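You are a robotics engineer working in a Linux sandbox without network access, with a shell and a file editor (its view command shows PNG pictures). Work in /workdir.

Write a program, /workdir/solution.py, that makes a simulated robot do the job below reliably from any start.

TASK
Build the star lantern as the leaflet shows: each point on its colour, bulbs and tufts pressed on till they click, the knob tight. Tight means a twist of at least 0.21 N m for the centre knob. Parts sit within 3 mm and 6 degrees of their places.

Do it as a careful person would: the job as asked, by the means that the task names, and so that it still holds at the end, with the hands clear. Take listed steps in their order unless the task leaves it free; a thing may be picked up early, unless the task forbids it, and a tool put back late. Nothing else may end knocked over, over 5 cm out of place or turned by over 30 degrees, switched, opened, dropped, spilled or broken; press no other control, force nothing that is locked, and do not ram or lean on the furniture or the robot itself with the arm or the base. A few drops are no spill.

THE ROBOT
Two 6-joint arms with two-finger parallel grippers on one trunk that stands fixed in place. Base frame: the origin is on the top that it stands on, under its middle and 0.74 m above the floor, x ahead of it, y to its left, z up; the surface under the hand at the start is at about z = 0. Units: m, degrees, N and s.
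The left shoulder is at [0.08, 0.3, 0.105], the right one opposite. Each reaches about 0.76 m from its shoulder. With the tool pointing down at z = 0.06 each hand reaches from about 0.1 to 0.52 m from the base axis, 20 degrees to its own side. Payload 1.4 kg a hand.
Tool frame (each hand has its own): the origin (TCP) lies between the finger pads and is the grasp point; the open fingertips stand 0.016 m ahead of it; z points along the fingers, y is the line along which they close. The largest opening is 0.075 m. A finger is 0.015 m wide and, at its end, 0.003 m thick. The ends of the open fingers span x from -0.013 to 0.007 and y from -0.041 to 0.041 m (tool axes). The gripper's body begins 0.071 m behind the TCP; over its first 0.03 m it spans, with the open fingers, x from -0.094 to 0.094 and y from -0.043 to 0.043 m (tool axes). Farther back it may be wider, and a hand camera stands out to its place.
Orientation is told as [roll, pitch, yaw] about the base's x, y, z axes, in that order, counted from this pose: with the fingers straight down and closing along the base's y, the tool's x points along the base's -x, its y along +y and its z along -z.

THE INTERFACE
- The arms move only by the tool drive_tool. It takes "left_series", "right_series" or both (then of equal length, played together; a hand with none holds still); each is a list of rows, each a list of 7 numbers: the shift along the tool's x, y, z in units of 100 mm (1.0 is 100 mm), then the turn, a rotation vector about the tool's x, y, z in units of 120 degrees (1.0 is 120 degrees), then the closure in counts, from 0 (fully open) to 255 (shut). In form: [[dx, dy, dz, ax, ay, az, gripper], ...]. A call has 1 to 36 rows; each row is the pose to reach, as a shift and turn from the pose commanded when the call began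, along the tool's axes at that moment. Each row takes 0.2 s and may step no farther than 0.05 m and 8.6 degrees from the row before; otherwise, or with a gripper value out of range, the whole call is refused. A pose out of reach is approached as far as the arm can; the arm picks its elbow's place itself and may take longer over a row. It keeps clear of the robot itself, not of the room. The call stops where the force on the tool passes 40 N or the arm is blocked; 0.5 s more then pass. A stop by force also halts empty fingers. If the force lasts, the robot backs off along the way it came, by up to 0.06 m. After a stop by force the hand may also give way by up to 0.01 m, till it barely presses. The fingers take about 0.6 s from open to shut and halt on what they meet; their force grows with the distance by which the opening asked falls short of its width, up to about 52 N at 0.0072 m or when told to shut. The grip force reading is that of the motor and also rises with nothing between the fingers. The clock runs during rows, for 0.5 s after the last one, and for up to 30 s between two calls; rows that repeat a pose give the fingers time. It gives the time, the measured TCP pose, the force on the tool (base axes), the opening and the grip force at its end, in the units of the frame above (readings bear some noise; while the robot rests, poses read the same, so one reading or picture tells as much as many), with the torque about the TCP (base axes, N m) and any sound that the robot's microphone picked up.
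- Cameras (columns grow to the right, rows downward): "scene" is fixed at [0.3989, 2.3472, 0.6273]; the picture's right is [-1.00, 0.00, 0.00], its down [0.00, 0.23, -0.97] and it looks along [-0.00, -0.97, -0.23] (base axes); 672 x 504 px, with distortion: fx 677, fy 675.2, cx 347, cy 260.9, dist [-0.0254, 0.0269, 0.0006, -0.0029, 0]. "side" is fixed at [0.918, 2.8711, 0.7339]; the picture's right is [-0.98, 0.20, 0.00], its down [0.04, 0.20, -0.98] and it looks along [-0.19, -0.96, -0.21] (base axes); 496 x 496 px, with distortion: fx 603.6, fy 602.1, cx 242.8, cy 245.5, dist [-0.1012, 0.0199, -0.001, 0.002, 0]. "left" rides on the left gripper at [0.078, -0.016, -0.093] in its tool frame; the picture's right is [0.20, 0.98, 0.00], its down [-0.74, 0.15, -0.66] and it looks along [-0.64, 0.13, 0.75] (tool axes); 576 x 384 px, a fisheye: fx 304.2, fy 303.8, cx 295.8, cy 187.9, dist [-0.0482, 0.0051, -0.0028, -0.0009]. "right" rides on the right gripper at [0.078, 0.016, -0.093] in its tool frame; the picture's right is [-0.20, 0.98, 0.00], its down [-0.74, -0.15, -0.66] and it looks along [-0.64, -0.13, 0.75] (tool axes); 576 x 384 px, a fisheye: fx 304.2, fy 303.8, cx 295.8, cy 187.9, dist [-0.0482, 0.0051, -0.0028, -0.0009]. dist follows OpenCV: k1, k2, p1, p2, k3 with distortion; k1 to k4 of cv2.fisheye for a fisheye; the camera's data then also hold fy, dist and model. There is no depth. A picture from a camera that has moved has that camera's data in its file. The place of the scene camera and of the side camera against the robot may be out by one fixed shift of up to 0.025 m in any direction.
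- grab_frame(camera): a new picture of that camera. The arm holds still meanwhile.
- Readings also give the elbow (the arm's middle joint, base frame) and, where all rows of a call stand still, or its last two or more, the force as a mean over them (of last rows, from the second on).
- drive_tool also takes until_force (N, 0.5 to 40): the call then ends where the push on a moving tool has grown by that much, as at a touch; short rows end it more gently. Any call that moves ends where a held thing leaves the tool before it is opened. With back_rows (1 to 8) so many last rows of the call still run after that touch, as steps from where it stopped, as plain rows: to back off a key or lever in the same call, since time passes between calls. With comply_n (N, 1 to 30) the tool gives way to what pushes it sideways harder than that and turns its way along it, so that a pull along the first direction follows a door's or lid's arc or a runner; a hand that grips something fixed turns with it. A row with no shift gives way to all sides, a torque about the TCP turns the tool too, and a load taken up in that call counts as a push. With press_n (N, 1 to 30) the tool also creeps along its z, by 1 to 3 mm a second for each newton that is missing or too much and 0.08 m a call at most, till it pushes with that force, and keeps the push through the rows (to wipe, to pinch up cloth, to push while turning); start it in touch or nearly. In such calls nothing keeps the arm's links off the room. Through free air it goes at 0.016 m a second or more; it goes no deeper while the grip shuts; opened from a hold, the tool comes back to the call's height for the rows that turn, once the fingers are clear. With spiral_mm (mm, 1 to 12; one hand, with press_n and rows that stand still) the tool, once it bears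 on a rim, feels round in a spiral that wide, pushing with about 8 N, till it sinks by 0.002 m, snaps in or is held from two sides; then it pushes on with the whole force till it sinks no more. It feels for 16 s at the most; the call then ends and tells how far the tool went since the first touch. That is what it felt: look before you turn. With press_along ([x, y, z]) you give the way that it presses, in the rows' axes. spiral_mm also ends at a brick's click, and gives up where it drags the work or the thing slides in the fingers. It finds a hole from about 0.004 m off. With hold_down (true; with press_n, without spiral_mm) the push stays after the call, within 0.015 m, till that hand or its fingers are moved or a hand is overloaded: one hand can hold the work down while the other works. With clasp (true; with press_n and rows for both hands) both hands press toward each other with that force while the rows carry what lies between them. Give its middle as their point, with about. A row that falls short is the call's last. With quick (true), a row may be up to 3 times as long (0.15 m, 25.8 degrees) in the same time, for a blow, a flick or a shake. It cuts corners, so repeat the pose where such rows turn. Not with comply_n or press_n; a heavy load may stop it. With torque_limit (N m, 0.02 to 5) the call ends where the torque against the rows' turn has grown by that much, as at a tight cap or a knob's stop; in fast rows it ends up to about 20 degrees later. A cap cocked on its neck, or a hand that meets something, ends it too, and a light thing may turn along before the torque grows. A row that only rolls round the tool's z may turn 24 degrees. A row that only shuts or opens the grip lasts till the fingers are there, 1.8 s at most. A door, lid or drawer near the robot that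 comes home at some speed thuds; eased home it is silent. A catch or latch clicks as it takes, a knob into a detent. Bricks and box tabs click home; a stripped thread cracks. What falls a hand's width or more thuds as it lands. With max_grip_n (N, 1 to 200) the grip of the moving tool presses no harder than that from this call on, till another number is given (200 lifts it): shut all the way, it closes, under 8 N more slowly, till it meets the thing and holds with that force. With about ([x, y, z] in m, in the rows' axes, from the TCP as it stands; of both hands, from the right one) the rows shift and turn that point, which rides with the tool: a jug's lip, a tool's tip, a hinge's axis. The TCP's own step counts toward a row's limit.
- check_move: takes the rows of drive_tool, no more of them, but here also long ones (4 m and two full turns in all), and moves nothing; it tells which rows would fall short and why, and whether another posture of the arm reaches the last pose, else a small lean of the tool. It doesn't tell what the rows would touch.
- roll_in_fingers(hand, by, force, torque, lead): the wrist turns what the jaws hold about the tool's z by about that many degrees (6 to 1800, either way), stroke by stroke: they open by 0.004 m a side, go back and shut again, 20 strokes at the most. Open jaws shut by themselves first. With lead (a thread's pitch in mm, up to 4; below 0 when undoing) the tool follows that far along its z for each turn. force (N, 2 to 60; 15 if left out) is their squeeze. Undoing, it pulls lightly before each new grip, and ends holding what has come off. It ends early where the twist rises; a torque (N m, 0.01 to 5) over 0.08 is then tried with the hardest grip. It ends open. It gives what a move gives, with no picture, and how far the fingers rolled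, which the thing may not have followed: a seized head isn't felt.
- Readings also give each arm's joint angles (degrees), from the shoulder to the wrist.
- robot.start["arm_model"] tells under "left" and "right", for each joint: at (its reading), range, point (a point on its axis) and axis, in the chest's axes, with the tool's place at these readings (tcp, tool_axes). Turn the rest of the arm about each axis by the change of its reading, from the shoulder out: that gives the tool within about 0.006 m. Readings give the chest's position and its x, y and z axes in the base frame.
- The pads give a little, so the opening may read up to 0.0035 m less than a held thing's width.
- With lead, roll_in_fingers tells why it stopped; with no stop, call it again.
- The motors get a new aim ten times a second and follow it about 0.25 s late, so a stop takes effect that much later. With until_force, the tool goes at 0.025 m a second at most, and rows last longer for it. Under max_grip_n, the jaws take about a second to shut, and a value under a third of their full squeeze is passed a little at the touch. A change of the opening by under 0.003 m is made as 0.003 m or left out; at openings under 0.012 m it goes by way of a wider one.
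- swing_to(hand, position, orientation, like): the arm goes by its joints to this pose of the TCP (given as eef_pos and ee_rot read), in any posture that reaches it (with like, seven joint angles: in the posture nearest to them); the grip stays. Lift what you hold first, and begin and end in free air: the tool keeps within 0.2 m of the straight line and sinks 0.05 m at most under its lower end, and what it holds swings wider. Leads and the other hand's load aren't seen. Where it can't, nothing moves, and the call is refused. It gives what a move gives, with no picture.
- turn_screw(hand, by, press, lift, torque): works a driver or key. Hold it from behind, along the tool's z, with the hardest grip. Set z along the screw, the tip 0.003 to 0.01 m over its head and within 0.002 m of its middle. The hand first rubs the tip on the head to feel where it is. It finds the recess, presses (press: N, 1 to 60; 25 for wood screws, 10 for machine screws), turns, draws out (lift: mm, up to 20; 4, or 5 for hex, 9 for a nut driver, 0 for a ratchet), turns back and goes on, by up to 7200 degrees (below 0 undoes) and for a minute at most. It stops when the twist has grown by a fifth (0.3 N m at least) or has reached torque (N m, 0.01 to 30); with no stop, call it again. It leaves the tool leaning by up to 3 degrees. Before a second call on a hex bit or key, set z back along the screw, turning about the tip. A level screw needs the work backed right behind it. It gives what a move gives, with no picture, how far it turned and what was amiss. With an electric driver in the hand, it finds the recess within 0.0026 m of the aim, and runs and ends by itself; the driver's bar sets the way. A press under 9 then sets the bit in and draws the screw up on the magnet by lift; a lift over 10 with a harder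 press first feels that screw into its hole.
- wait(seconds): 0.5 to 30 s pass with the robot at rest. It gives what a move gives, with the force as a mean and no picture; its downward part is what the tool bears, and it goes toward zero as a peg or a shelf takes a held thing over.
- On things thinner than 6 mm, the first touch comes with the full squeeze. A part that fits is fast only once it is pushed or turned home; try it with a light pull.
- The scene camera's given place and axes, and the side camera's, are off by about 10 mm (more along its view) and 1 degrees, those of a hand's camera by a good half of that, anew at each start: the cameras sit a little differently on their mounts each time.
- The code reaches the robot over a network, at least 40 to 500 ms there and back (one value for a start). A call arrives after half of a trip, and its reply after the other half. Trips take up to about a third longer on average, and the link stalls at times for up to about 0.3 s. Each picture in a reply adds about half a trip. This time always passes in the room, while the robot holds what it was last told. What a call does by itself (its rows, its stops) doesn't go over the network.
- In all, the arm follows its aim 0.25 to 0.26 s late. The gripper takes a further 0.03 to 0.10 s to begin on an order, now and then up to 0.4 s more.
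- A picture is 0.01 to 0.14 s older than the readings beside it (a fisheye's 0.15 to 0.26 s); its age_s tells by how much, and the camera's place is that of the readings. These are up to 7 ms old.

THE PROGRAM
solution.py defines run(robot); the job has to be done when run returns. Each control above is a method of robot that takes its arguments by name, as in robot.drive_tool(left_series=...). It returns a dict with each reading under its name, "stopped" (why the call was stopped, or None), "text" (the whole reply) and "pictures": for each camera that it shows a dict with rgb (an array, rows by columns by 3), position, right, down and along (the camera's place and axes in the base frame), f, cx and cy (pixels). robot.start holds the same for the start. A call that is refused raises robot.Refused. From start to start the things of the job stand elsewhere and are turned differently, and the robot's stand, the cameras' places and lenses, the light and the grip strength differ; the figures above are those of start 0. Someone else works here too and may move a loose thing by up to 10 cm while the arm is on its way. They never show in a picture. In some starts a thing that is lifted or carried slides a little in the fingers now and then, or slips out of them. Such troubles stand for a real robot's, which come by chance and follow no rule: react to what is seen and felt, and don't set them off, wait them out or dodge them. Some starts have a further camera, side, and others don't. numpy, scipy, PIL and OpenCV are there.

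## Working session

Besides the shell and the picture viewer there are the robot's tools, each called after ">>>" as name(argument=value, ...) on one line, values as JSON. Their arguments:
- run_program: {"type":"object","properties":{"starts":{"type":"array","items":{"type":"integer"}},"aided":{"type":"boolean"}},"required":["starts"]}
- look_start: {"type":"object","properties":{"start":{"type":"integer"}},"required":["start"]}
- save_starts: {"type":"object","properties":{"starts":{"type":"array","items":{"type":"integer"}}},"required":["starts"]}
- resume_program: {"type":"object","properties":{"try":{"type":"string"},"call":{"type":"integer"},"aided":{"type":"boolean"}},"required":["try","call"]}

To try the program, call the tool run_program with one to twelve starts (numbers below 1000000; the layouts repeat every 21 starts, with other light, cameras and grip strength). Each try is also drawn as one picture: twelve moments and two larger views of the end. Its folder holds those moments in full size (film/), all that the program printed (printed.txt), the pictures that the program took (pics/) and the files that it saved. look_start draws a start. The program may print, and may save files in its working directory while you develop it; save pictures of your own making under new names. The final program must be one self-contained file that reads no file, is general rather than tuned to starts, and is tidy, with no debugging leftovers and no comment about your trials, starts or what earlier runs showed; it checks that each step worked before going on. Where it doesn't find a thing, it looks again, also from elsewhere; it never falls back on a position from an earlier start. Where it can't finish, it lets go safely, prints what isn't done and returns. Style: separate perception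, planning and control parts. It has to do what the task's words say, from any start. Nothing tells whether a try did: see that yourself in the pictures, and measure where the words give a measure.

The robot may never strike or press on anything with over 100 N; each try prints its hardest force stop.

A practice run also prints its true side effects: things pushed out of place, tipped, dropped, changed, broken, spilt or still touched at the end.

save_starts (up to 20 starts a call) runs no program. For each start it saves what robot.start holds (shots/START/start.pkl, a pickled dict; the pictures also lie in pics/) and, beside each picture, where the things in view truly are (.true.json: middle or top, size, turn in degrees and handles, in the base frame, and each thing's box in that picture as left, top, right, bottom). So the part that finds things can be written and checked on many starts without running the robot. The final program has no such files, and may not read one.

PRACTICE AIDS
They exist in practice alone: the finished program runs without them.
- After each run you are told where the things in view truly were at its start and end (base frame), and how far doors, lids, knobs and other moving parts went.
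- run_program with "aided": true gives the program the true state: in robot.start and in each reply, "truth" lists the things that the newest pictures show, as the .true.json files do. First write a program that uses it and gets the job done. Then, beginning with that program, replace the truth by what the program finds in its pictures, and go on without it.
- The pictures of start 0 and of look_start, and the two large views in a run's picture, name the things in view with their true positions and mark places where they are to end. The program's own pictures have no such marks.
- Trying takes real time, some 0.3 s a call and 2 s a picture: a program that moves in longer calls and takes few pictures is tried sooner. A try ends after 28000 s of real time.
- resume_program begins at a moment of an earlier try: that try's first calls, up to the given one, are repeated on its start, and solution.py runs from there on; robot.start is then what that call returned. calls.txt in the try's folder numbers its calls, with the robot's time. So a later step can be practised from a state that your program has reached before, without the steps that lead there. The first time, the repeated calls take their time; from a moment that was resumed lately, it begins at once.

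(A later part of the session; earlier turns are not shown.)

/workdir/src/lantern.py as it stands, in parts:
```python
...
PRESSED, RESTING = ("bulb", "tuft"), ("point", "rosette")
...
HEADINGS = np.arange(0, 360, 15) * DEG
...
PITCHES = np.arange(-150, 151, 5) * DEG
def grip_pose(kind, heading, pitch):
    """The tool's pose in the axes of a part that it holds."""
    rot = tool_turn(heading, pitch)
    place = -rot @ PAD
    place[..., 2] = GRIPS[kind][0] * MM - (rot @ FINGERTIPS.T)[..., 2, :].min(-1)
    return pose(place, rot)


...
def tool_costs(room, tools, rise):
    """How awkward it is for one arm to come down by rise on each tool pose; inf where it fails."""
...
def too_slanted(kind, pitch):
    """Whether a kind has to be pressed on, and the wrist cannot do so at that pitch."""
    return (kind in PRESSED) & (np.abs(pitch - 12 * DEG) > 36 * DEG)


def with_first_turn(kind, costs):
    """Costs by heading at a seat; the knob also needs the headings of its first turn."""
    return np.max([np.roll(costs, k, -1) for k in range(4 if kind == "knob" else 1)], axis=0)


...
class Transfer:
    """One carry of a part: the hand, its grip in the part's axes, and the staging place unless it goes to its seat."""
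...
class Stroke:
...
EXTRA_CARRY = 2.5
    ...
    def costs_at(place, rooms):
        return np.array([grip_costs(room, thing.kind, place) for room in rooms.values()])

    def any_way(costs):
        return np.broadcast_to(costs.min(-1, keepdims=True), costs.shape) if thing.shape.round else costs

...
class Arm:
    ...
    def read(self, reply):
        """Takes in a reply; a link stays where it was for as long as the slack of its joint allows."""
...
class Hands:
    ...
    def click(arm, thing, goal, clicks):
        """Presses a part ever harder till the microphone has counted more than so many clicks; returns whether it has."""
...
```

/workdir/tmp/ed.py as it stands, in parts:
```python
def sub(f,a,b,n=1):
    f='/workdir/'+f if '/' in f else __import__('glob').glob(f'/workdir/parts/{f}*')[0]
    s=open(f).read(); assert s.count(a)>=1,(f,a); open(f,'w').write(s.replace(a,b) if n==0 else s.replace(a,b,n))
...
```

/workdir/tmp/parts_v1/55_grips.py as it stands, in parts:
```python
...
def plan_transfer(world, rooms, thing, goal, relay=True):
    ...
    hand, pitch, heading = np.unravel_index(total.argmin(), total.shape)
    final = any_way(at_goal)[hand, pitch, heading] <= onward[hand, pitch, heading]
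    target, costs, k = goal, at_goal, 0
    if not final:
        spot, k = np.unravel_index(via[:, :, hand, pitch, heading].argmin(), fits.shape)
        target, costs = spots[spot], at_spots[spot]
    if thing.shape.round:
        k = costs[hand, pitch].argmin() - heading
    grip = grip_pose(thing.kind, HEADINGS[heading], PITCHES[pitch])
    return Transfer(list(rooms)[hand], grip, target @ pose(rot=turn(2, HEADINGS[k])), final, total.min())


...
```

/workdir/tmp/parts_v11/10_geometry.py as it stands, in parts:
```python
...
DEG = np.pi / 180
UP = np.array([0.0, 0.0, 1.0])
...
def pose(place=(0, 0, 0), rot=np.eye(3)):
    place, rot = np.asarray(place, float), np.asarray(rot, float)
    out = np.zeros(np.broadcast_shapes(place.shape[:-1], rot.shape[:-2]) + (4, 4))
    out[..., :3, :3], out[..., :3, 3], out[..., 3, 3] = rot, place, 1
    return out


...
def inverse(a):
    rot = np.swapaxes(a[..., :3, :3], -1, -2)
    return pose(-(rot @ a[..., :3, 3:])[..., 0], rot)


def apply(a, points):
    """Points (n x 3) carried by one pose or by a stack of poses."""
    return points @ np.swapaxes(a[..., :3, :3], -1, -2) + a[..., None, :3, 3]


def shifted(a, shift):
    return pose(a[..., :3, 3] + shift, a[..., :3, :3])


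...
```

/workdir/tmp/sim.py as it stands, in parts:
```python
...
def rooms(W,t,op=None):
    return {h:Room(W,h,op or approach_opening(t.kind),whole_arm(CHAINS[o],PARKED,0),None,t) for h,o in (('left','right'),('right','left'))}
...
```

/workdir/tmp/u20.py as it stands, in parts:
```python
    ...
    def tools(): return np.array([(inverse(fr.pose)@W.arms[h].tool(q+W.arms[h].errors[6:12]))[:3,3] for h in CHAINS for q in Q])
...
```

```bash
cd /workdir && grep -n "colour" parts/40_world.py parts/45_search.py parts/70_task.py src/devkit.py | head -40; awk 'length>140 {print FILENAME": "FNR": "$0}' parts/*.py
```

```text
parts/40_world.py:18:        for approach in (self.as_guessed, self.by_outline, self.by_colour):
parts/40_world.py:64:    def by_colour(self, doubt):
parts/40_world.py:67:            self.refine(reach, by_colour=True)
parts/40_world.py:71:        """Shifts the guess across the picture to where its colours, and its edges too, agree best."""
parts/40_world.py:73:        points, colours = visible_spots(picture, self.shape, self.start, self.covered)
parts/40_world.py:78:        score = sum(picture.sample(picture.colours[c], pixels[:, colours == c]).sum(1) for c in np.unique(colours)) / len(points)
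parts/40_world.py:96:        """Points and directions in the camera's axes, and inner colours, of the edges that should show."""
parts/40_world.py:105:    def refine(self, reach, by_colour=False):
parts/40_world.py:107:        keep = (inner >= 0) | (not by_colour)
parts/40_world.py:112:        offsets, strength = picture.find_edges(pixels, normals, reach, inner[keep] if by_colour else None)
parts/40_world.py:126:    """The shape's colour spots that should show, in the camera's axes, and their colours."""
parts/40_world.py:128:    colours = np.array([COLOURS.index(c) for p, c in shape.spots for _ in p], int)
parts/40_world.py:133:    return apply(place, points[keep]), colours[keep]
parts/40_world.py:137:    """How well a shape's colours show at a place in the camera's axes; middling if few of them are in view."""
parts/40_world.py:138:    points, colours = visible_spots(picture, shape, place, covered)
parts/40_world.py:140:    return (picture.colours[colours, v, u].sum() + 2 * 0.7) / (len(points) + 2)
parts/40_world.py:232:    def __init__(self, kind, shape, colour=None):
parts/40_world.py:233:        self.kind, self.handle, self.shape, self.colour = kind, kind, shape, colour
parts/40_world.py:234:        self.name = f"{colour} {kind}" if colour else kind
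parts/45_search.py:28:    """How well colour spots agree with the views, for each place (-0.5 to 0.5). Of a stack of spots the palest counts."""
parts/45_search.py:34:        for points, colour in spots:
parts/45_search.py:36:            shares, seen = view.picture.sample(view.picture.colours[COLOURS.index(colour)], pixels).min(2), seen.all(2)
parts/45_search.py:65:    """The colour spots that show from above of a thing in a resting pose, and of the tops of the large parts on it."""
parts/45_search.py:75:    """A thing in a resting pose: a key spot near its middle, its colour spots, and spots close by and far off that lack its colour."""
parts/45_search.py:77:    points, colour = min(spots, key=lambda group: np.hypot(*group[0].T[:2]).min())
parts/45_search.py:78:    key = (circle(0.008, 0.02, 3), "white") if thing.kind == "frame" else (points[[np.hypot(*points.T[:2]).argmin()]] * UP, colour)
parts/45_search.py:83:    return key, spots, (np.stack([rim, rim + UP * height], 1), colour), (wide, colour)
parts/70_task.py:7:STEPS = (["bulb"] * 5 + [f"{colour} point" for colour in ("yellow", "red", "white", "blue", "green")]
parts/70_task.py:14:    things += [Thing("point", point_shape(colour), colour) for colour in ARM_COLOURS]
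src/devkit.py:69:    for v in rig.samples.values(): v.picture.__dict__.pop('colours',None); v.picture.image=v.picture.image[:,:,:1].astype(np.uint8); v.raw=None
parts/55_grips.py: 153:     return sum((np.interp(np.abs(PITCHES - plan.pitch), (0, 13 * DEG), (1.8, 0)) for plan in failed if plan and plan.hand == hand), 0 * PITCHES)
parts/55_grips.py: 199:     onward = at_goal = any_way(with_first_turn(thing.kind, costs_at(goal, rooms))) + 2 * EXTRA_CARRY * too_slanted(thing.kind, PITCHES)[:, None]
parts/55_grips.py: 212:     offers.append(Transfer(list(rooms)[hand], thing.kind, PITCHES[pitch], grip_pose(thing.kind, HEADINGS[heading], PITCHES[pitch]), staging, total.min()))
parts/57_reach.py: 73:             costs = at_start[able] + tool_costs(room, shifted(tools[able], shift / 2), 0.03) + tool_costs(room, shifted(tools[able], shift), 0.03)
parts/57_reach.py: 90:         spot, outward, widest, way = apply(walls[-1], np.array([[0, 0, 0.01]])), -point.pose[:3, 2], 120, ((0, 5), (22, 7), (42, 18), (58, 34), (80, 34))
parts/57_reach.py: 96:     costs = np.array([np.max([tool_costs(room, shifted(tools, shift), 0.03) for shift in (0.015 * UP, *shifts)], axis=0) for room in rooms.values()])
parts/68_skills.py: 229:         fast = thing.kind == "knob" or thing.kind in PRESSED and self.click(arm, thing, self.frame.pose @ seat @ inverse(thing.pose), clicks)
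parts/68_skills.py: 277:             log("knob", round(turned / DEG), (inverse(self.frame.pose) @ knob.pose)[:3, 3] * 1000, yaw_of(self.frame.pose) / DEG, np.array(twists[count:]))
parts/70_task.py: 133:         log("==", name, arm.hand, "cost", round(self.plan.cost, 1), "pitch", round(self.plan.pitch / DEG), self.part.pose[:2, 3], "" if self.plan.staging is None else self.plan.staging[:2, 3], "wall" * (self.plan.handle == "wall"))
```

```bash
cd /workdir && cp -r parts tmp/parts_v12 && sed -n 145,156p parts/55_grips.py && echo ... && sed -n 190,216p parts/55_grips.py && echo ... && sed -n 64,102p parts/57_reach.py && echo ... && sed -n 218,236p parts/68_skills.py && sed -n 226,240p parts/40_world.py && grep -n "\.colour\b" parts/*.py src/devkit.py; grep -n "^# [A-Z]" parts/*.py | head -40
```

```text
    hand: str
    pitch: float
    heading: float
    sweep: float


def shunned(hand, failed):
    """Extra costs, by pitch, of grips like those of the plans that have failed."""
    return sum((np.interp(np.abs(PITCHES - plan.pitch), (0, 13 * DEG), (1.8, 0)) for plan in failed if plan and plan.hand == hand), 0 * PITCHES)


EXTRA_CARRY = 2.5
...
    def costs_at(place, rooms):
        return np.array([grip_costs(room, thing.kind, place) for room in rooms.values()])

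    def any_way(costs):
        return np.broadcast_to(costs.min(-1, keepdims=True), costs.shape) if thing.shape.round else costs

    rooms, offers = rooms_for(thing), []
    doubts = np.array([shunned(hand, failed) for hand in rooms])[..., None]
    source = costs_at(thing.pose, rooms_for(thing, spare=spare)) + doubts
    onward = at_goal = any_way(with_first_turn(thing.kind, costs_at(goal, rooms))) + 2 * EXTRA_CARRY * too_slanted(thing.kind, PITCHES)[:, None]
    places, staged = stagings(world, rooms, thing, yaw_of(goal)) if (source + onward).min() > EXTRA_CARRY + 1 else ((), ())
    if len(places):
        extra = EXTRA_CARRY * (1 + 3 * (thing.kind == "bulb") * (places[:, 2, 2] > 0.5))
        for _ in range(3):
            remaining = extra + (any_way(staged) + doubts + onward).min((1, 2, 3))
            via = any_way(staged) + remaining[:, None, None, None]
            onward = np.minimum(at_goal, via.min(0))
        if thing.kind == "point" and tipped(thing) and not upside_down(thing):
            offers.append(wall_transfer(rooms_for(thing, approach_opening(thing, "wall"), spare), thing, places, remaining, doubts))
    total = source + onward
    best = hand, pitch, heading = np.unravel_index(total.argmin(), total.shape)
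    staging = places[via[:, hand, pitch, heading].argmin()] if onward[best] < at_goal[best] else None
    offers.append(Transfer(list(rooms)[hand], thing.kind, PITCHES[pitch], grip_pose(thing.kind, HEADINGS[heading], PITCHES[pitch]), staging, total.min()))
    return min((offer for offer in offers if np.isfinite(offer.cost)), key=lambda offer: offer.cost, default=None)


def easiest_turn(room, thing, place, at_seat):
...
    offers = []
    for hand, room in rooms.items():
        away = unit((point.pose[:3, 3] - room.arm.chain.base) * [1, 1, 0])
        rots = tool_turn(bearing(away) + swing, pitch, roll)
        tips = SHUT_TIPS[(rots @ SHUT_TIPS.T)[:, 2].argmin(1)]
        tools = pose(point.pose[:3, 3] + UP * POINT_TOP * MM - lead[:, None] * away - np.einsum("nij,nj->ni", rots, tips), rots)
        at_start = tool_costs(room, tools, 0.03) + 150 * lead
        able = np.argsort(at_start)[:150]
        for shift, cost in places[:12]:
            costs = at_start[able] + tool_costs(room, shifted(tools[able], shift / 2), 0.03) + tool_costs(room, shifted(tools[able], shift), 0.03)
            best = able[costs.argmin()]
            offers.append((cost + costs.min() / 3, hand, tips[best], inverse(point.pose) @ tools[best], shift))
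    best = min(offers, key=lambda offer: offer[0], default=(np.inf,))
    return best[1:] if np.isfinite(best[0]) else None


def plan_tipping(rooms, point):
    """How the shut fingers tip a point; or None.

    One on its head goes onto its side, pressed down from within its lowest wall; one on its side is rolled onto
    its foot by its top wall. Gives the hand, its pose in the point's axes, and the shifts that it makes from there.
    """
    walls = walls_of(point)
    if upside_down(point):
        spot, outward, widest, way = apply(walls[0], np.array([[-0.011, 0, 0.011]])), walls[0][:3, 0], 30, ((26, 23), (60, 20))
    else:
        spot, outward, widest, way = apply(walls[-1], np.array([[0, 0, 0.01]])), -point.pose[:3, 2], 120, ((0, 5), (22, 7), (42, 18), (58, 34), (80, 34))
    outward = unit(outward * [1, 1, 0])
    shifts = [(out * outward - down * UP) * MM for out, down in way]
    swing, pitch, roll = np.reshape(np.meshgrid(np.arange(-widest, widest + 1, 15) * DEG, np.arange(10, 71, 5) * DEG, HEADINGS), (3, -1))
    rots = tool_turn(bearing(-outward) + swing, pitch, roll)
    tools = pose(spot - rots @ SHUT_TIPS.mean(0), rots)
    costs = np.array([np.max([tool_costs(room, shifted(tools, shift), 0.03) for shift in (0.015 * UP, *shifts)], axis=0) for room in rooms.values()])
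    costs += ((pitch - 40 * DEG) / (15 * DEG)) ** 2 + (swing / (0.8 * widest * DEG)) ** 2
    hand, best = np.unravel_index(costs.argmin(), costs.shape)
    return (list(rooms)[hand], inverse(point.pose) @ tools[best], shifts) if np.isfinite(costs.min()) else None
...

        After failures the search for the hole begins at another of its trials.
        """
        if thing.kind == "point":
            self.sink(arm, thing, seat)
        else:
            above = shifted(seat, UP * (RIMS[thing.kind][0] + 0.005))
            self.rig.approach(arm, lambda: self.frame.pose @ above @ inverse(thing.pose), self.frame, thing)
        axes, clicks = turn(2, bearing(arm.tool[:3, 1]) - np.pi / 2)[:, :2], arm.clicks
        if not any(self.enter(arm, thing, seat, axes @ trial * MM) for trial in np.roll(TRIALS, -2 * failures, 0)):
            raise Trouble(f"the {thing.name} does not go on its seat")
        fast = thing.kind == "knob" or thing.kind in PRESSED and self.click(arm, thing, self.frame.pose @ seat @ inverse(thing.pose), clicks)
        arm.rest()
        self.world.loosen(self.frame, NUDGE)
        if fast:
            self.world.attach(thing, self.frame, shifted(seat, UP * 0.006 * (thing.kind == "knob")))
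        else:
            self.world.put_on(thing, self.frame, seat, REST_SPREAD)
        if not (self.release(arm, thing) or fast):
        self.mask = None


class Thing:
    """A part: its pose is in the base frame, or in the tool's axes while a hand holds it; handle names its grip."""

    def __init__(self, kind, shape, colour=None):
        self.kind, self.handle, self.shape, self.colour = kind, kind, shape, colour
        self.name = f"{colour} {kind}" if colour else kind
        self.pose = self.home = self.holder = self.seat = self.slot = None
        self.mounted = []

    @property
    def landmarks(self):
        """The large pieces by which the thing is located."""
parts/40_world.py:233:        self.kind, self.handle, self.shape, self.colour = kind, kind, shape, colour
parts/10_geometry.py:14:# Geometry and kinematics (metres, radians; poses are 4 x 4 matrices)
parts/10_geometry.py:147:# Elbow angles under which an arm takes longer to come to rest, and under which it sways.
parts/20_shapes.py:4:# Models of the parts and of the hand
parts/20_shapes.py:179:# The middle of each wall's open edge, with x pointing out of the wall.
parts/20_shapes.py:266:# One finger as (x, distance outward from its pad, z) in the tool's axes.
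parts/30_vision.py:4:# Perception: single pictures
parts/30_vision.py:8:# A colour is a product of ramps over (log red/green, log blue/green, log green, raw brightness):
parts/40_world.py:4:# Perception: fitting models to pictures
parts/40_world.py:144:# Perception: one estimate of the arms' errors and of where things are
parts/40_world.py:244:# How far a picture's fit of a kind is trusted: across and along the view per metre of distance, and in turn.
parts/45_search.py:4:# Perception: finding things and keeping track of them
parts/50_room.py:4:# Planning: free room and routes
parts/50_room.py:7:# Balls that fill one finger, row by row: z, first and last x, distance from the pad, radius (mm).
parts/52_views.py:4:# Planning: where to look from
parts/55_grips.py:4:# Planning: grips
parts/55_grips.py:7:# How each kind is held: height of the fingertips on it, its width there (mm), and the squeeze (N).
parts/55_grips.py:8:# A point that lies on its side can also be held by its top wall, from rim to lid.
parts/57_reach.py:4:# Planning: moving things that cannot be gripped or reached as they lie
parts/60_control.py:4:# Control
parts/67_survey.py:4:# Looking round
parts/67_survey.py:7:# How hard a picture of the frame may strain the estimate (chi squared) before the frame counts as moved, try by try.
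parts/68_skills.py:4:# Handling the parts
parts/68_skills.py:9:# The rim that each kind has to pass on the way down: its height above the seat, and the aim's tolerance.
parts/68_skills.py:14:# Where to try for a hole in turn, ahead of the hand and to its left (mm).
parts/70_task.py:4:# The job
```

```bash
cd /workdir && cat > tmp/e_tidy.py <<'EOF'
from ed import *
sub('40','self.kind, self.handle, self.shape, self.colour = kind, kind, shape, colour','self.kind, self.handle, self.shape = kind, kind, shape')
sub('55','''    return sum((np.interp(np.abs(PITCHES - plan.pitch), (0, 13 * DEG), (1.8, 0)) for plan in failed if plan and plan.hand == hand), 0 * PITCHES)
''','''    pitches = [plan.pitch for plan in failed if plan and plan.hand == hand]
    return sum((np.interp(np.abs(PITCHES - pitch), (0, 13 * DEG), (1.8, 0)) for pitch in pitches), 0 * PITCHES)
''')
sub('55','''    onward = at_goal = any_way(with_first_turn(thing.kind, costs_at(goal, rooms))) + 2 * EXTRA_CARRY * too_slanted(thing.kind, PITCHES)[:, None]
''','''    slanted = 2 * EXTRA_CARRY * too_slanted(thing.kind, PITCHES)[:, None]
    onward = at_goal = any_way(with_first_turn(thing.kind, costs_at(goal, rooms))) + slanted
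''')
sub('55','''    offers.append(Transfer(list(rooms)[hand], thing.kind, PITCHES[pitch], grip_pose(thing.kind, HEADINGS[heading], PITCHES[pitch]), staging, total.min()))
''','''    grip = grip_pose(thing.kind, HEADINGS[heading], PITCHES[pitch])
    offers.append(Transfer(list(rooms)[hand], thing.kind, PITCHES[pitch], grip, staging, total.min()))
''')
sub('57','''            costs = at_start[able] + tool_costs(room, shifted(tools[able], shift / 2), 0.03) + tool_costs(room, shifted(tools[able], shift), 0.03)
''','''            costs = at_start[able] + sum(tool_costs(room, shifted(tools[able], share * shift), 0.03) for share in (0.5, 1))
''')
sub('57','''        spot, outward, widest, way = apply(walls[0], np.array([[-0.011, 0, 0.011]])), walls[0][:3, 0], 30, ((26, 23), (60, 20))
''','''        spot, outward = apply(walls[0], np.array([[-0.011, 0, 0.011]])), walls[0][:3, 0]
        widest, way = 30, ((26, 23), (60, 20))
''')
sub('57','''        spot, outward, widest, way = apply(walls[-1], np.array([[0, 0, 0.01]])), -point.pose[:3, 2], 120, ((0, 5), (22, 7), (42, 18), (58, 34), (80, 34))
''','''        spot, outward = apply(walls[-1], np.array([[0, 0, 0.01]])), -point.pose[:3, 2]
        widest, way = 120, ((0, 5), (22, 7), (42, 18), (58, 34), (80, 34))
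''')
sub('57','''    costs = np.array([np.max([tool_costs(room, shifted(tools, shift), 0.03) for shift in (0.015 * UP, *shifts)], axis=0) for room in rooms.values()])
''','''    stops = [shifted(tools, shift) for shift in (0.015 * UP, *shifts)]
    costs = np.array([np.max([tool_costs(room, stop, 0.03) for stop in stops], axis=0) for room in rooms.values()])
''')
sub('68','''        fast = thing.kind == "knob" or thing.kind in PRESSED and self.click(arm, thing, self.frame.pose @ seat @ inverse(thing.pose), clicks)
''','''        seated = self.frame.pose @ seat @ inverse(thing.pose)
        fast = thing.kind == "knob" or thing.kind in PRESSED and self.click(arm, thing, seated, clicks)
''')
s=open('/workdir/parts/10_geometry.py').read()
doc='''"""Builds the star lantern with two arms.

Perception fits models of the parts to the hand cameras' pictures and keeps one estimate of where the parts are
and of how the arms err. Planning chooses views, grips and routes on that estimate. Control moves the arms and
feels for contact. The job takes the leaflet's steps in their order and checks each before it goes on.
"""
'''
open('/workdir/parts/10_geometry.py','w').write(doc+s)
EOF
cd tmp && python e_tidy.py && cd .. && python build.py final && python tmp/lint.py && grep -n "\.colour\b" src/devkit.py tmp/sum.py; diff <(cat tmp/parts_v12/*.py) <(cat parts/*.py) | head -80
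```

```text
undefined []
2829 lines; longest 137 over 140: 0 over 120: 81
['        red, green, blue = cv2.split(np.log(self.image + 8))']
0a1,6
> """Builds the star lantern with two arms.
> 
> Perception fits models of the parts to the hand cameras' pictures and keeps one estimate of where the parts are
> and of how the arms err. Planning chooses views, grips and routes on that estimate. Control moves the arms and
> feels for contact. The job takes the leaflet's steps in their order and checks each before it goes on.
> """
778c784
<         self.kind, self.handle, self.shape, self.colour = kind, kind, shape, colour
---
>         self.kind, self.handle, self.shape = kind, kind, shape
1629c1635,1636
<     return sum((np.interp(np.abs(PITCHES - plan.pitch), (0, 13 * DEG), (1.8, 0)) for plan in failed if plan and plan.hand == hand), 0 * PITCHES)
---
>     pitches = [plan.pitch for plan in failed if plan and plan.hand == hand]
>     return sum((np.interp(np.abs(PITCHES - pitch), (0, 13 * DEG), (1.8, 0)) for pitch in pitches), 0 * PITCHES)
1675c1682,1683
<     onward = at_goal = any_way(with_first_turn(thing.kind, costs_at(goal, rooms))) + 2 * EXTRA_CARRY * too_slanted(thing.kind, PITCHES)[:, None]
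---
>     slanted = 2 * EXTRA_CARRY * too_slanted(thing.kind, PITCHES)[:, None]
>     onward = at_goal = any_way(with_first_turn(thing.kind, costs_at(goal, rooms))) + slanted
1688c1696,1697
<     offers.append(Transfer(list(rooms)[hand], thing.kind, PITCHES[pitch], grip_pose(thing.kind, HEADINGS[heading], PITCHES[pitch]), staging, total.min()))
---
>     grip = grip_pose(thing.kind, HEADINGS[heading], PITCHES[pitch])
>     offers.append(Transfer(list(rooms)[hand], thing.kind, PITCHES[pitch], grip, staging, total.min()))
1797c1806
<             costs = at_start[able] + tool_costs(room, shifted(tools[able], shift / 2), 0.03) + tool_costs(room, shifted(tools[able], shift), 0.03)
---
>             costs = at_start[able] + sum(tool_costs(room, shifted(tools[able], share * shift), 0.03) for share in (0.5, 1))
1812c1821,1822
<         spot, outward, widest, way = apply(walls[0], np.array([[-0.011, 0, 0.011]])), walls[0][:3, 0], 30, ((26, 23), (60, 20))
---
>         spot, outward = apply(walls[0], np.array([[-0.011, 0, 0.011]])), walls[0][:3, 0]
>         widest, way = 30, ((26, 23), (60, 20))
1814c1824,1825
<         spot, outward, widest, way = apply(walls[-1], np.array([[0, 0, 0.01]])), -point.pose[:3, 2], 120, ((0, 5), (22, 7), (42, 18), (58, 34), (80, 34))
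---
>         spot, outward = apply(walls[-1], np.array([[0, 0, 0.01]])), -point.pose[:3, 2]
>         widest, way = 120, ((0, 5), (22, 7), (42, 18), (58, 34), (80, 34))
1820c1831,1832
<     costs = np.array([np.max([tool_costs(room, shifted(tools, shift), 0.03) for shift in (0.015 * UP, *shifts)], axis=0) for room in rooms.values()])
---
>     stops = [shifted(tools, shift) for shift in (0.015 * UP, *shifts)]
>     costs = np.array([np.max([tool_costs(room, stop, 0.03) for stop in stops], axis=0) for room in rooms.values()])
2561c2573,2574
<         fast = thing.kind == "knob" or thing.kind in PRESSED and self.click(arm, thing, self.frame.pose @ seat @ inverse(thing.pose), clicks)
---
>         seated = self.frame.pose @ seat @ inverse(thing.pose)
>         fast = thing.kind == "knob" or thing.kind in PRESSED and self.click(arm, thing, seated, clicks)
```

```bash
cd /workdir && grep -n "def seated\|def grip\b\|def grip(\|def stops\|def slanted\|def pitches\|\bseated\b" parts/*.py | head; sed -n 150,300p parts/68_skills.py
```

```text
parts/68_skills.py:229:        seated = self.frame.pose @ seat @ inverse(thing.pose)
parts/68_skills.py:230:        fast = thing.kind == "knob" or thing.kind in PRESSED and self.click(arm, thing, seated, clicks)
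    def sink(self, arm, point, seat):
        """Lowers a point between its neighbours, outward of its seat where there is more room."""
        def over(height):
            return self.frame.pose @ seat @ pose([BESIDE, 0, height]) @ inverse(point.pose)

        self.rig.approach(arm, lambda: over(OVER_POINTS), self.frame, point)
        arm.line(over(OVER_POINTS))
        self.line_up(arm, lambda: point.pose[:3, 3], lambda: over(OVER_POINTS - 0.005), 0.003, [self.frame, point], True)
        arm.line(over(0.014))
        self.rig.look(arm, point)
        if self.off_seat(arm, point, seat)[1] > 0.024:
            raise Trouble(f"the {point.name} catches on the way down")

    def enter(self, arm, thing, seat, aside):
        """Lets a held part down on its seat, aiming aside of it; returns whether it goes in."""
        def over(height):
            return shifted(self.frame.pose @ seat @ inverse(thing.pose), aside + UP * height)

        rim, tolerance = RIMS[thing.kind]
        arm.line(over(rim + 0.005))
        if self.off_seat(arm, thing, seat)[1] > rim + 0.015:
            raise Trouble(f"something is in the way of the {thing.name}")
        self.line_up(arm, lambda: thing.pose[:3, 3], lambda: over(rim - MM), tolerance, [self.frame, thing], not thing.shape.round)
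        tip = thing.pose[:3, 3]
        arm.lower(tip, over(rim - 0.003), 0.004)
        log_seat(arm, thing, self.frame.pose @ seat, "dipped")
        for stage in dict.fromkeys((max(rim - 0.011, 0), 0)):
            arm.follow(np.linspace(arm.angles, arm.aim(tip, over(stage)), 4)[1:])
            arm.push(tip, over(stage), 4)
            sideways, height, _ = self.off_seat(arm, thing, seat)
            if height > stage + 0.005:
                break
        if height < -0.004 or sideways > 0.008:
            raise Trouble(f"the {thing.name} has come down beside its seat")
        if thing.kind == "knob":
            self.twist(arm, (arm.tool @ thing.pose)[:3, 3], 45 * DEG, 6)
            return self.stays_down(arm)
        if abs(height - rim) < 0.0045 and thing.shape.round:
            self.world.touch(arm.state(), thing, self.frame, height - rim)
        return height < max(rim / 2, rim - 0.006)

    @staticmethod
    def stays_down(arm):
        """Whether what the hand grips holds against a light pull."""
        arm.rest()
        start = arm.tool
        arm.line(shifted(start, UP * 0.008))
        risen = arm.tool[2, 3] - start[2, 3]
        log("risen", risen * 1000)
        arm.line(start)
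        return risen < 0.005

    @staticmethod
    def click(arm, thing, goal, clicks):
        """Presses a part ever harder till the microphone has counted more than so many clicks; returns whether it has."""
        tip, slanted = thing.pose[:3, 3], too_slanted(thing.kind, pitch_of(arm.tool))
        for force in CLICK_FORCES[:1 if slanted else None]:
            if arm.clicks > clicks:
                break
            arm.push(tip, goal, force, max_grip_n=max(GRIPS[thing.kind][2], 1.35 * force))
            log("pressed", force, arm.clicks - clicks, arm.reply[arm.hand + "_wrist_force"])
        arm.push(tip, goal, 3)
        if arm.clicks == clicks and not slanted:
            raise Trouble(f"the {thing.name} does not click")
        return arm.clicks > clicks

    def mount(self, arm, thing, seat, failures):
        """Sets a held part on a seat of the frame, makes it fast if its kind needs that and the grip allows, and lets go.

        After failures the search for the hole begins at another of its trials.
        """
        if thing.kind == "point":
            self.sink(arm, thing, seat)
        else:
            above = shifted(seat, UP * (RIMS[thing.kind][0] + 0.005))
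            self.rig.approach(arm, lambda: self.frame.pose @ above @ inverse(thing.pose), self.frame, thing)
        axes, clicks = turn(2, bearing(arm.tool[:3, 1]) - np.pi / 2)[:, :2], arm.clicks
        if not any(self.enter(arm, thing, seat, axes @ trial * MM) for trial in np.roll(TRIALS, -2 * failures, 0)):
            raise Trouble(f"the {thing.name} does not go on its seat")
        seated = self.frame.pose @ seat @ inverse(thing.pose)
        fast = thing.kind == "knob" or thing.kind in PRESSED and self.click(arm, thing, seated, clicks)
        arm.rest()
        self.world.loosen(self.frame, NUDGE)
        if fast:
            self.world.attach(thing, self.frame, shifted(seat, UP * 0.006 * (thing.kind == "knob")))
        else:
            self.world.put_on(thing, self.frame, seat, REST_SPREAD)
        if not (self.release(arm, thing) or fast):
            self.rig.verify(arm, thing)

    @staticmethod
    def twist(arm, centre, angle, press):
        """Turns the hand clockwise about the upright axis through centre, pressing down there."""
        start = arm.tool
        turns = -np.linspace(0, angle, int(angle / (5 * DEG)) + 2)[1:]
        path = arm.calibration.solve(pose(centre, turn(2, turns)) @ pose(-centre) @ start)[0]
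        arm.follow(path, 3, arm.pressing(apply(inverse(start), centre[None])[0], press))

    def turn_knob(self, arm, knob, sweep, twists):
        """Turns the gripped knob by sweep or till it is tight, noting its twists; returns the angle and whether it is."""
        turned = 0.0
        while True:
            resistance = twists[-1] - np.median(twists) if len(twists) > 4 else 0.0
            if turned > sweep - 4 * DEG or (turned and resistance > TIGHT):
                return turned, resistance > TIGHT
            step, press = (8 * DEG, 14) if resistance > SNUG else (25 * DEG, 8)
            step = min(step, sweep - turned)
            self.twist(arm, knob.pose[:3, 3], step, press)
            twists.append(arm.twist_about(knob.pose[:3, 3]))
            turned += step

    def tighten(self, arm, knob, stroke, twists):
        """Screws the knob down stroke by stroke; twists holds what the wrist has felt of it so far."""
        def at(angle, height):
            return pose(knob.pose[:3, 3] + UP * height) @ grip_pose("knob", angle, stroke.pitch)

        heading, sweep, turned = stroke.heading, stroke.sweep, stroke.sweep / 2
        arm.closure = closure_for(approach_opening(knob))
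        self.rig.approach(arm, lambda: at(heading - turned, 0.012), self.frame, knob)
        arm.line(at(heading - turned, 0.006))
        for _ in range(int(2700 * DEG / sweep)):
            arm.follow(arm.calibration.solve(np.array([at(angle, 0.006) for angle in heading - np.linspace(turned, 0, 30)[1:]]))[0])
            self.world.loosen(self.frame, NUDGE)
            self.line_up(arm, lambda: PAD, lambda: at(heading, 0), 0.001, [self.frame, knob])
            arm.dip(arm.aim(PAD, at(heading, 0.002))[1])
            self.close_on(arm, knob)
            count = len(twists)  # dev
            turned, tight = self.turn_knob(arm, knob, sweep, twists)
            log("knob", round(turned / DEG), (inverse(self.frame.pose) @ knob.pose)[:3, 3] * 1000, yaw_of(self.frame.pose) / DEG, np.array(twists[count:]))
            lowered = shifted(knob.seat, -UP * THREAD_PITCH * turned / (2 * np.pi))
            self.world.attach(knob, self.frame, max(lowered, SEATS["knob"][0], key=lambda seat: seat[2, 3]))
            arm.rest()
            if tight:
                self.world.loosen(knob, np.r_[0, 0, 2 * MM, 0, 0, 0])
                if self.release(arm, knob) and self.off_seat(arm, knob, SEATS["knob"][0])[1] > 0.003:
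                    raise Trouble("the knob binds before it is down")
                return
            arm.fingers(approach_opening(knob))
        raise Trouble("the knob does not get tight")

    def back_off(self, arm):
        """Lifts the hand clear after a trouble; returns the part that has slipped out of it, if any."""
        thing = self.rig.held(arm)
        with suppress(Trouble):
            arm.rest()
            if thing is None and arm.closure == CLOSURES[0]:
                arm.fingers(arm.opening + 0.016)
            arm.rise(np.clip(0.13 - arm.tool[2, 3], 0.005, 0.07))
        return thing if thing and not self.grips(arm, thing) else None
```

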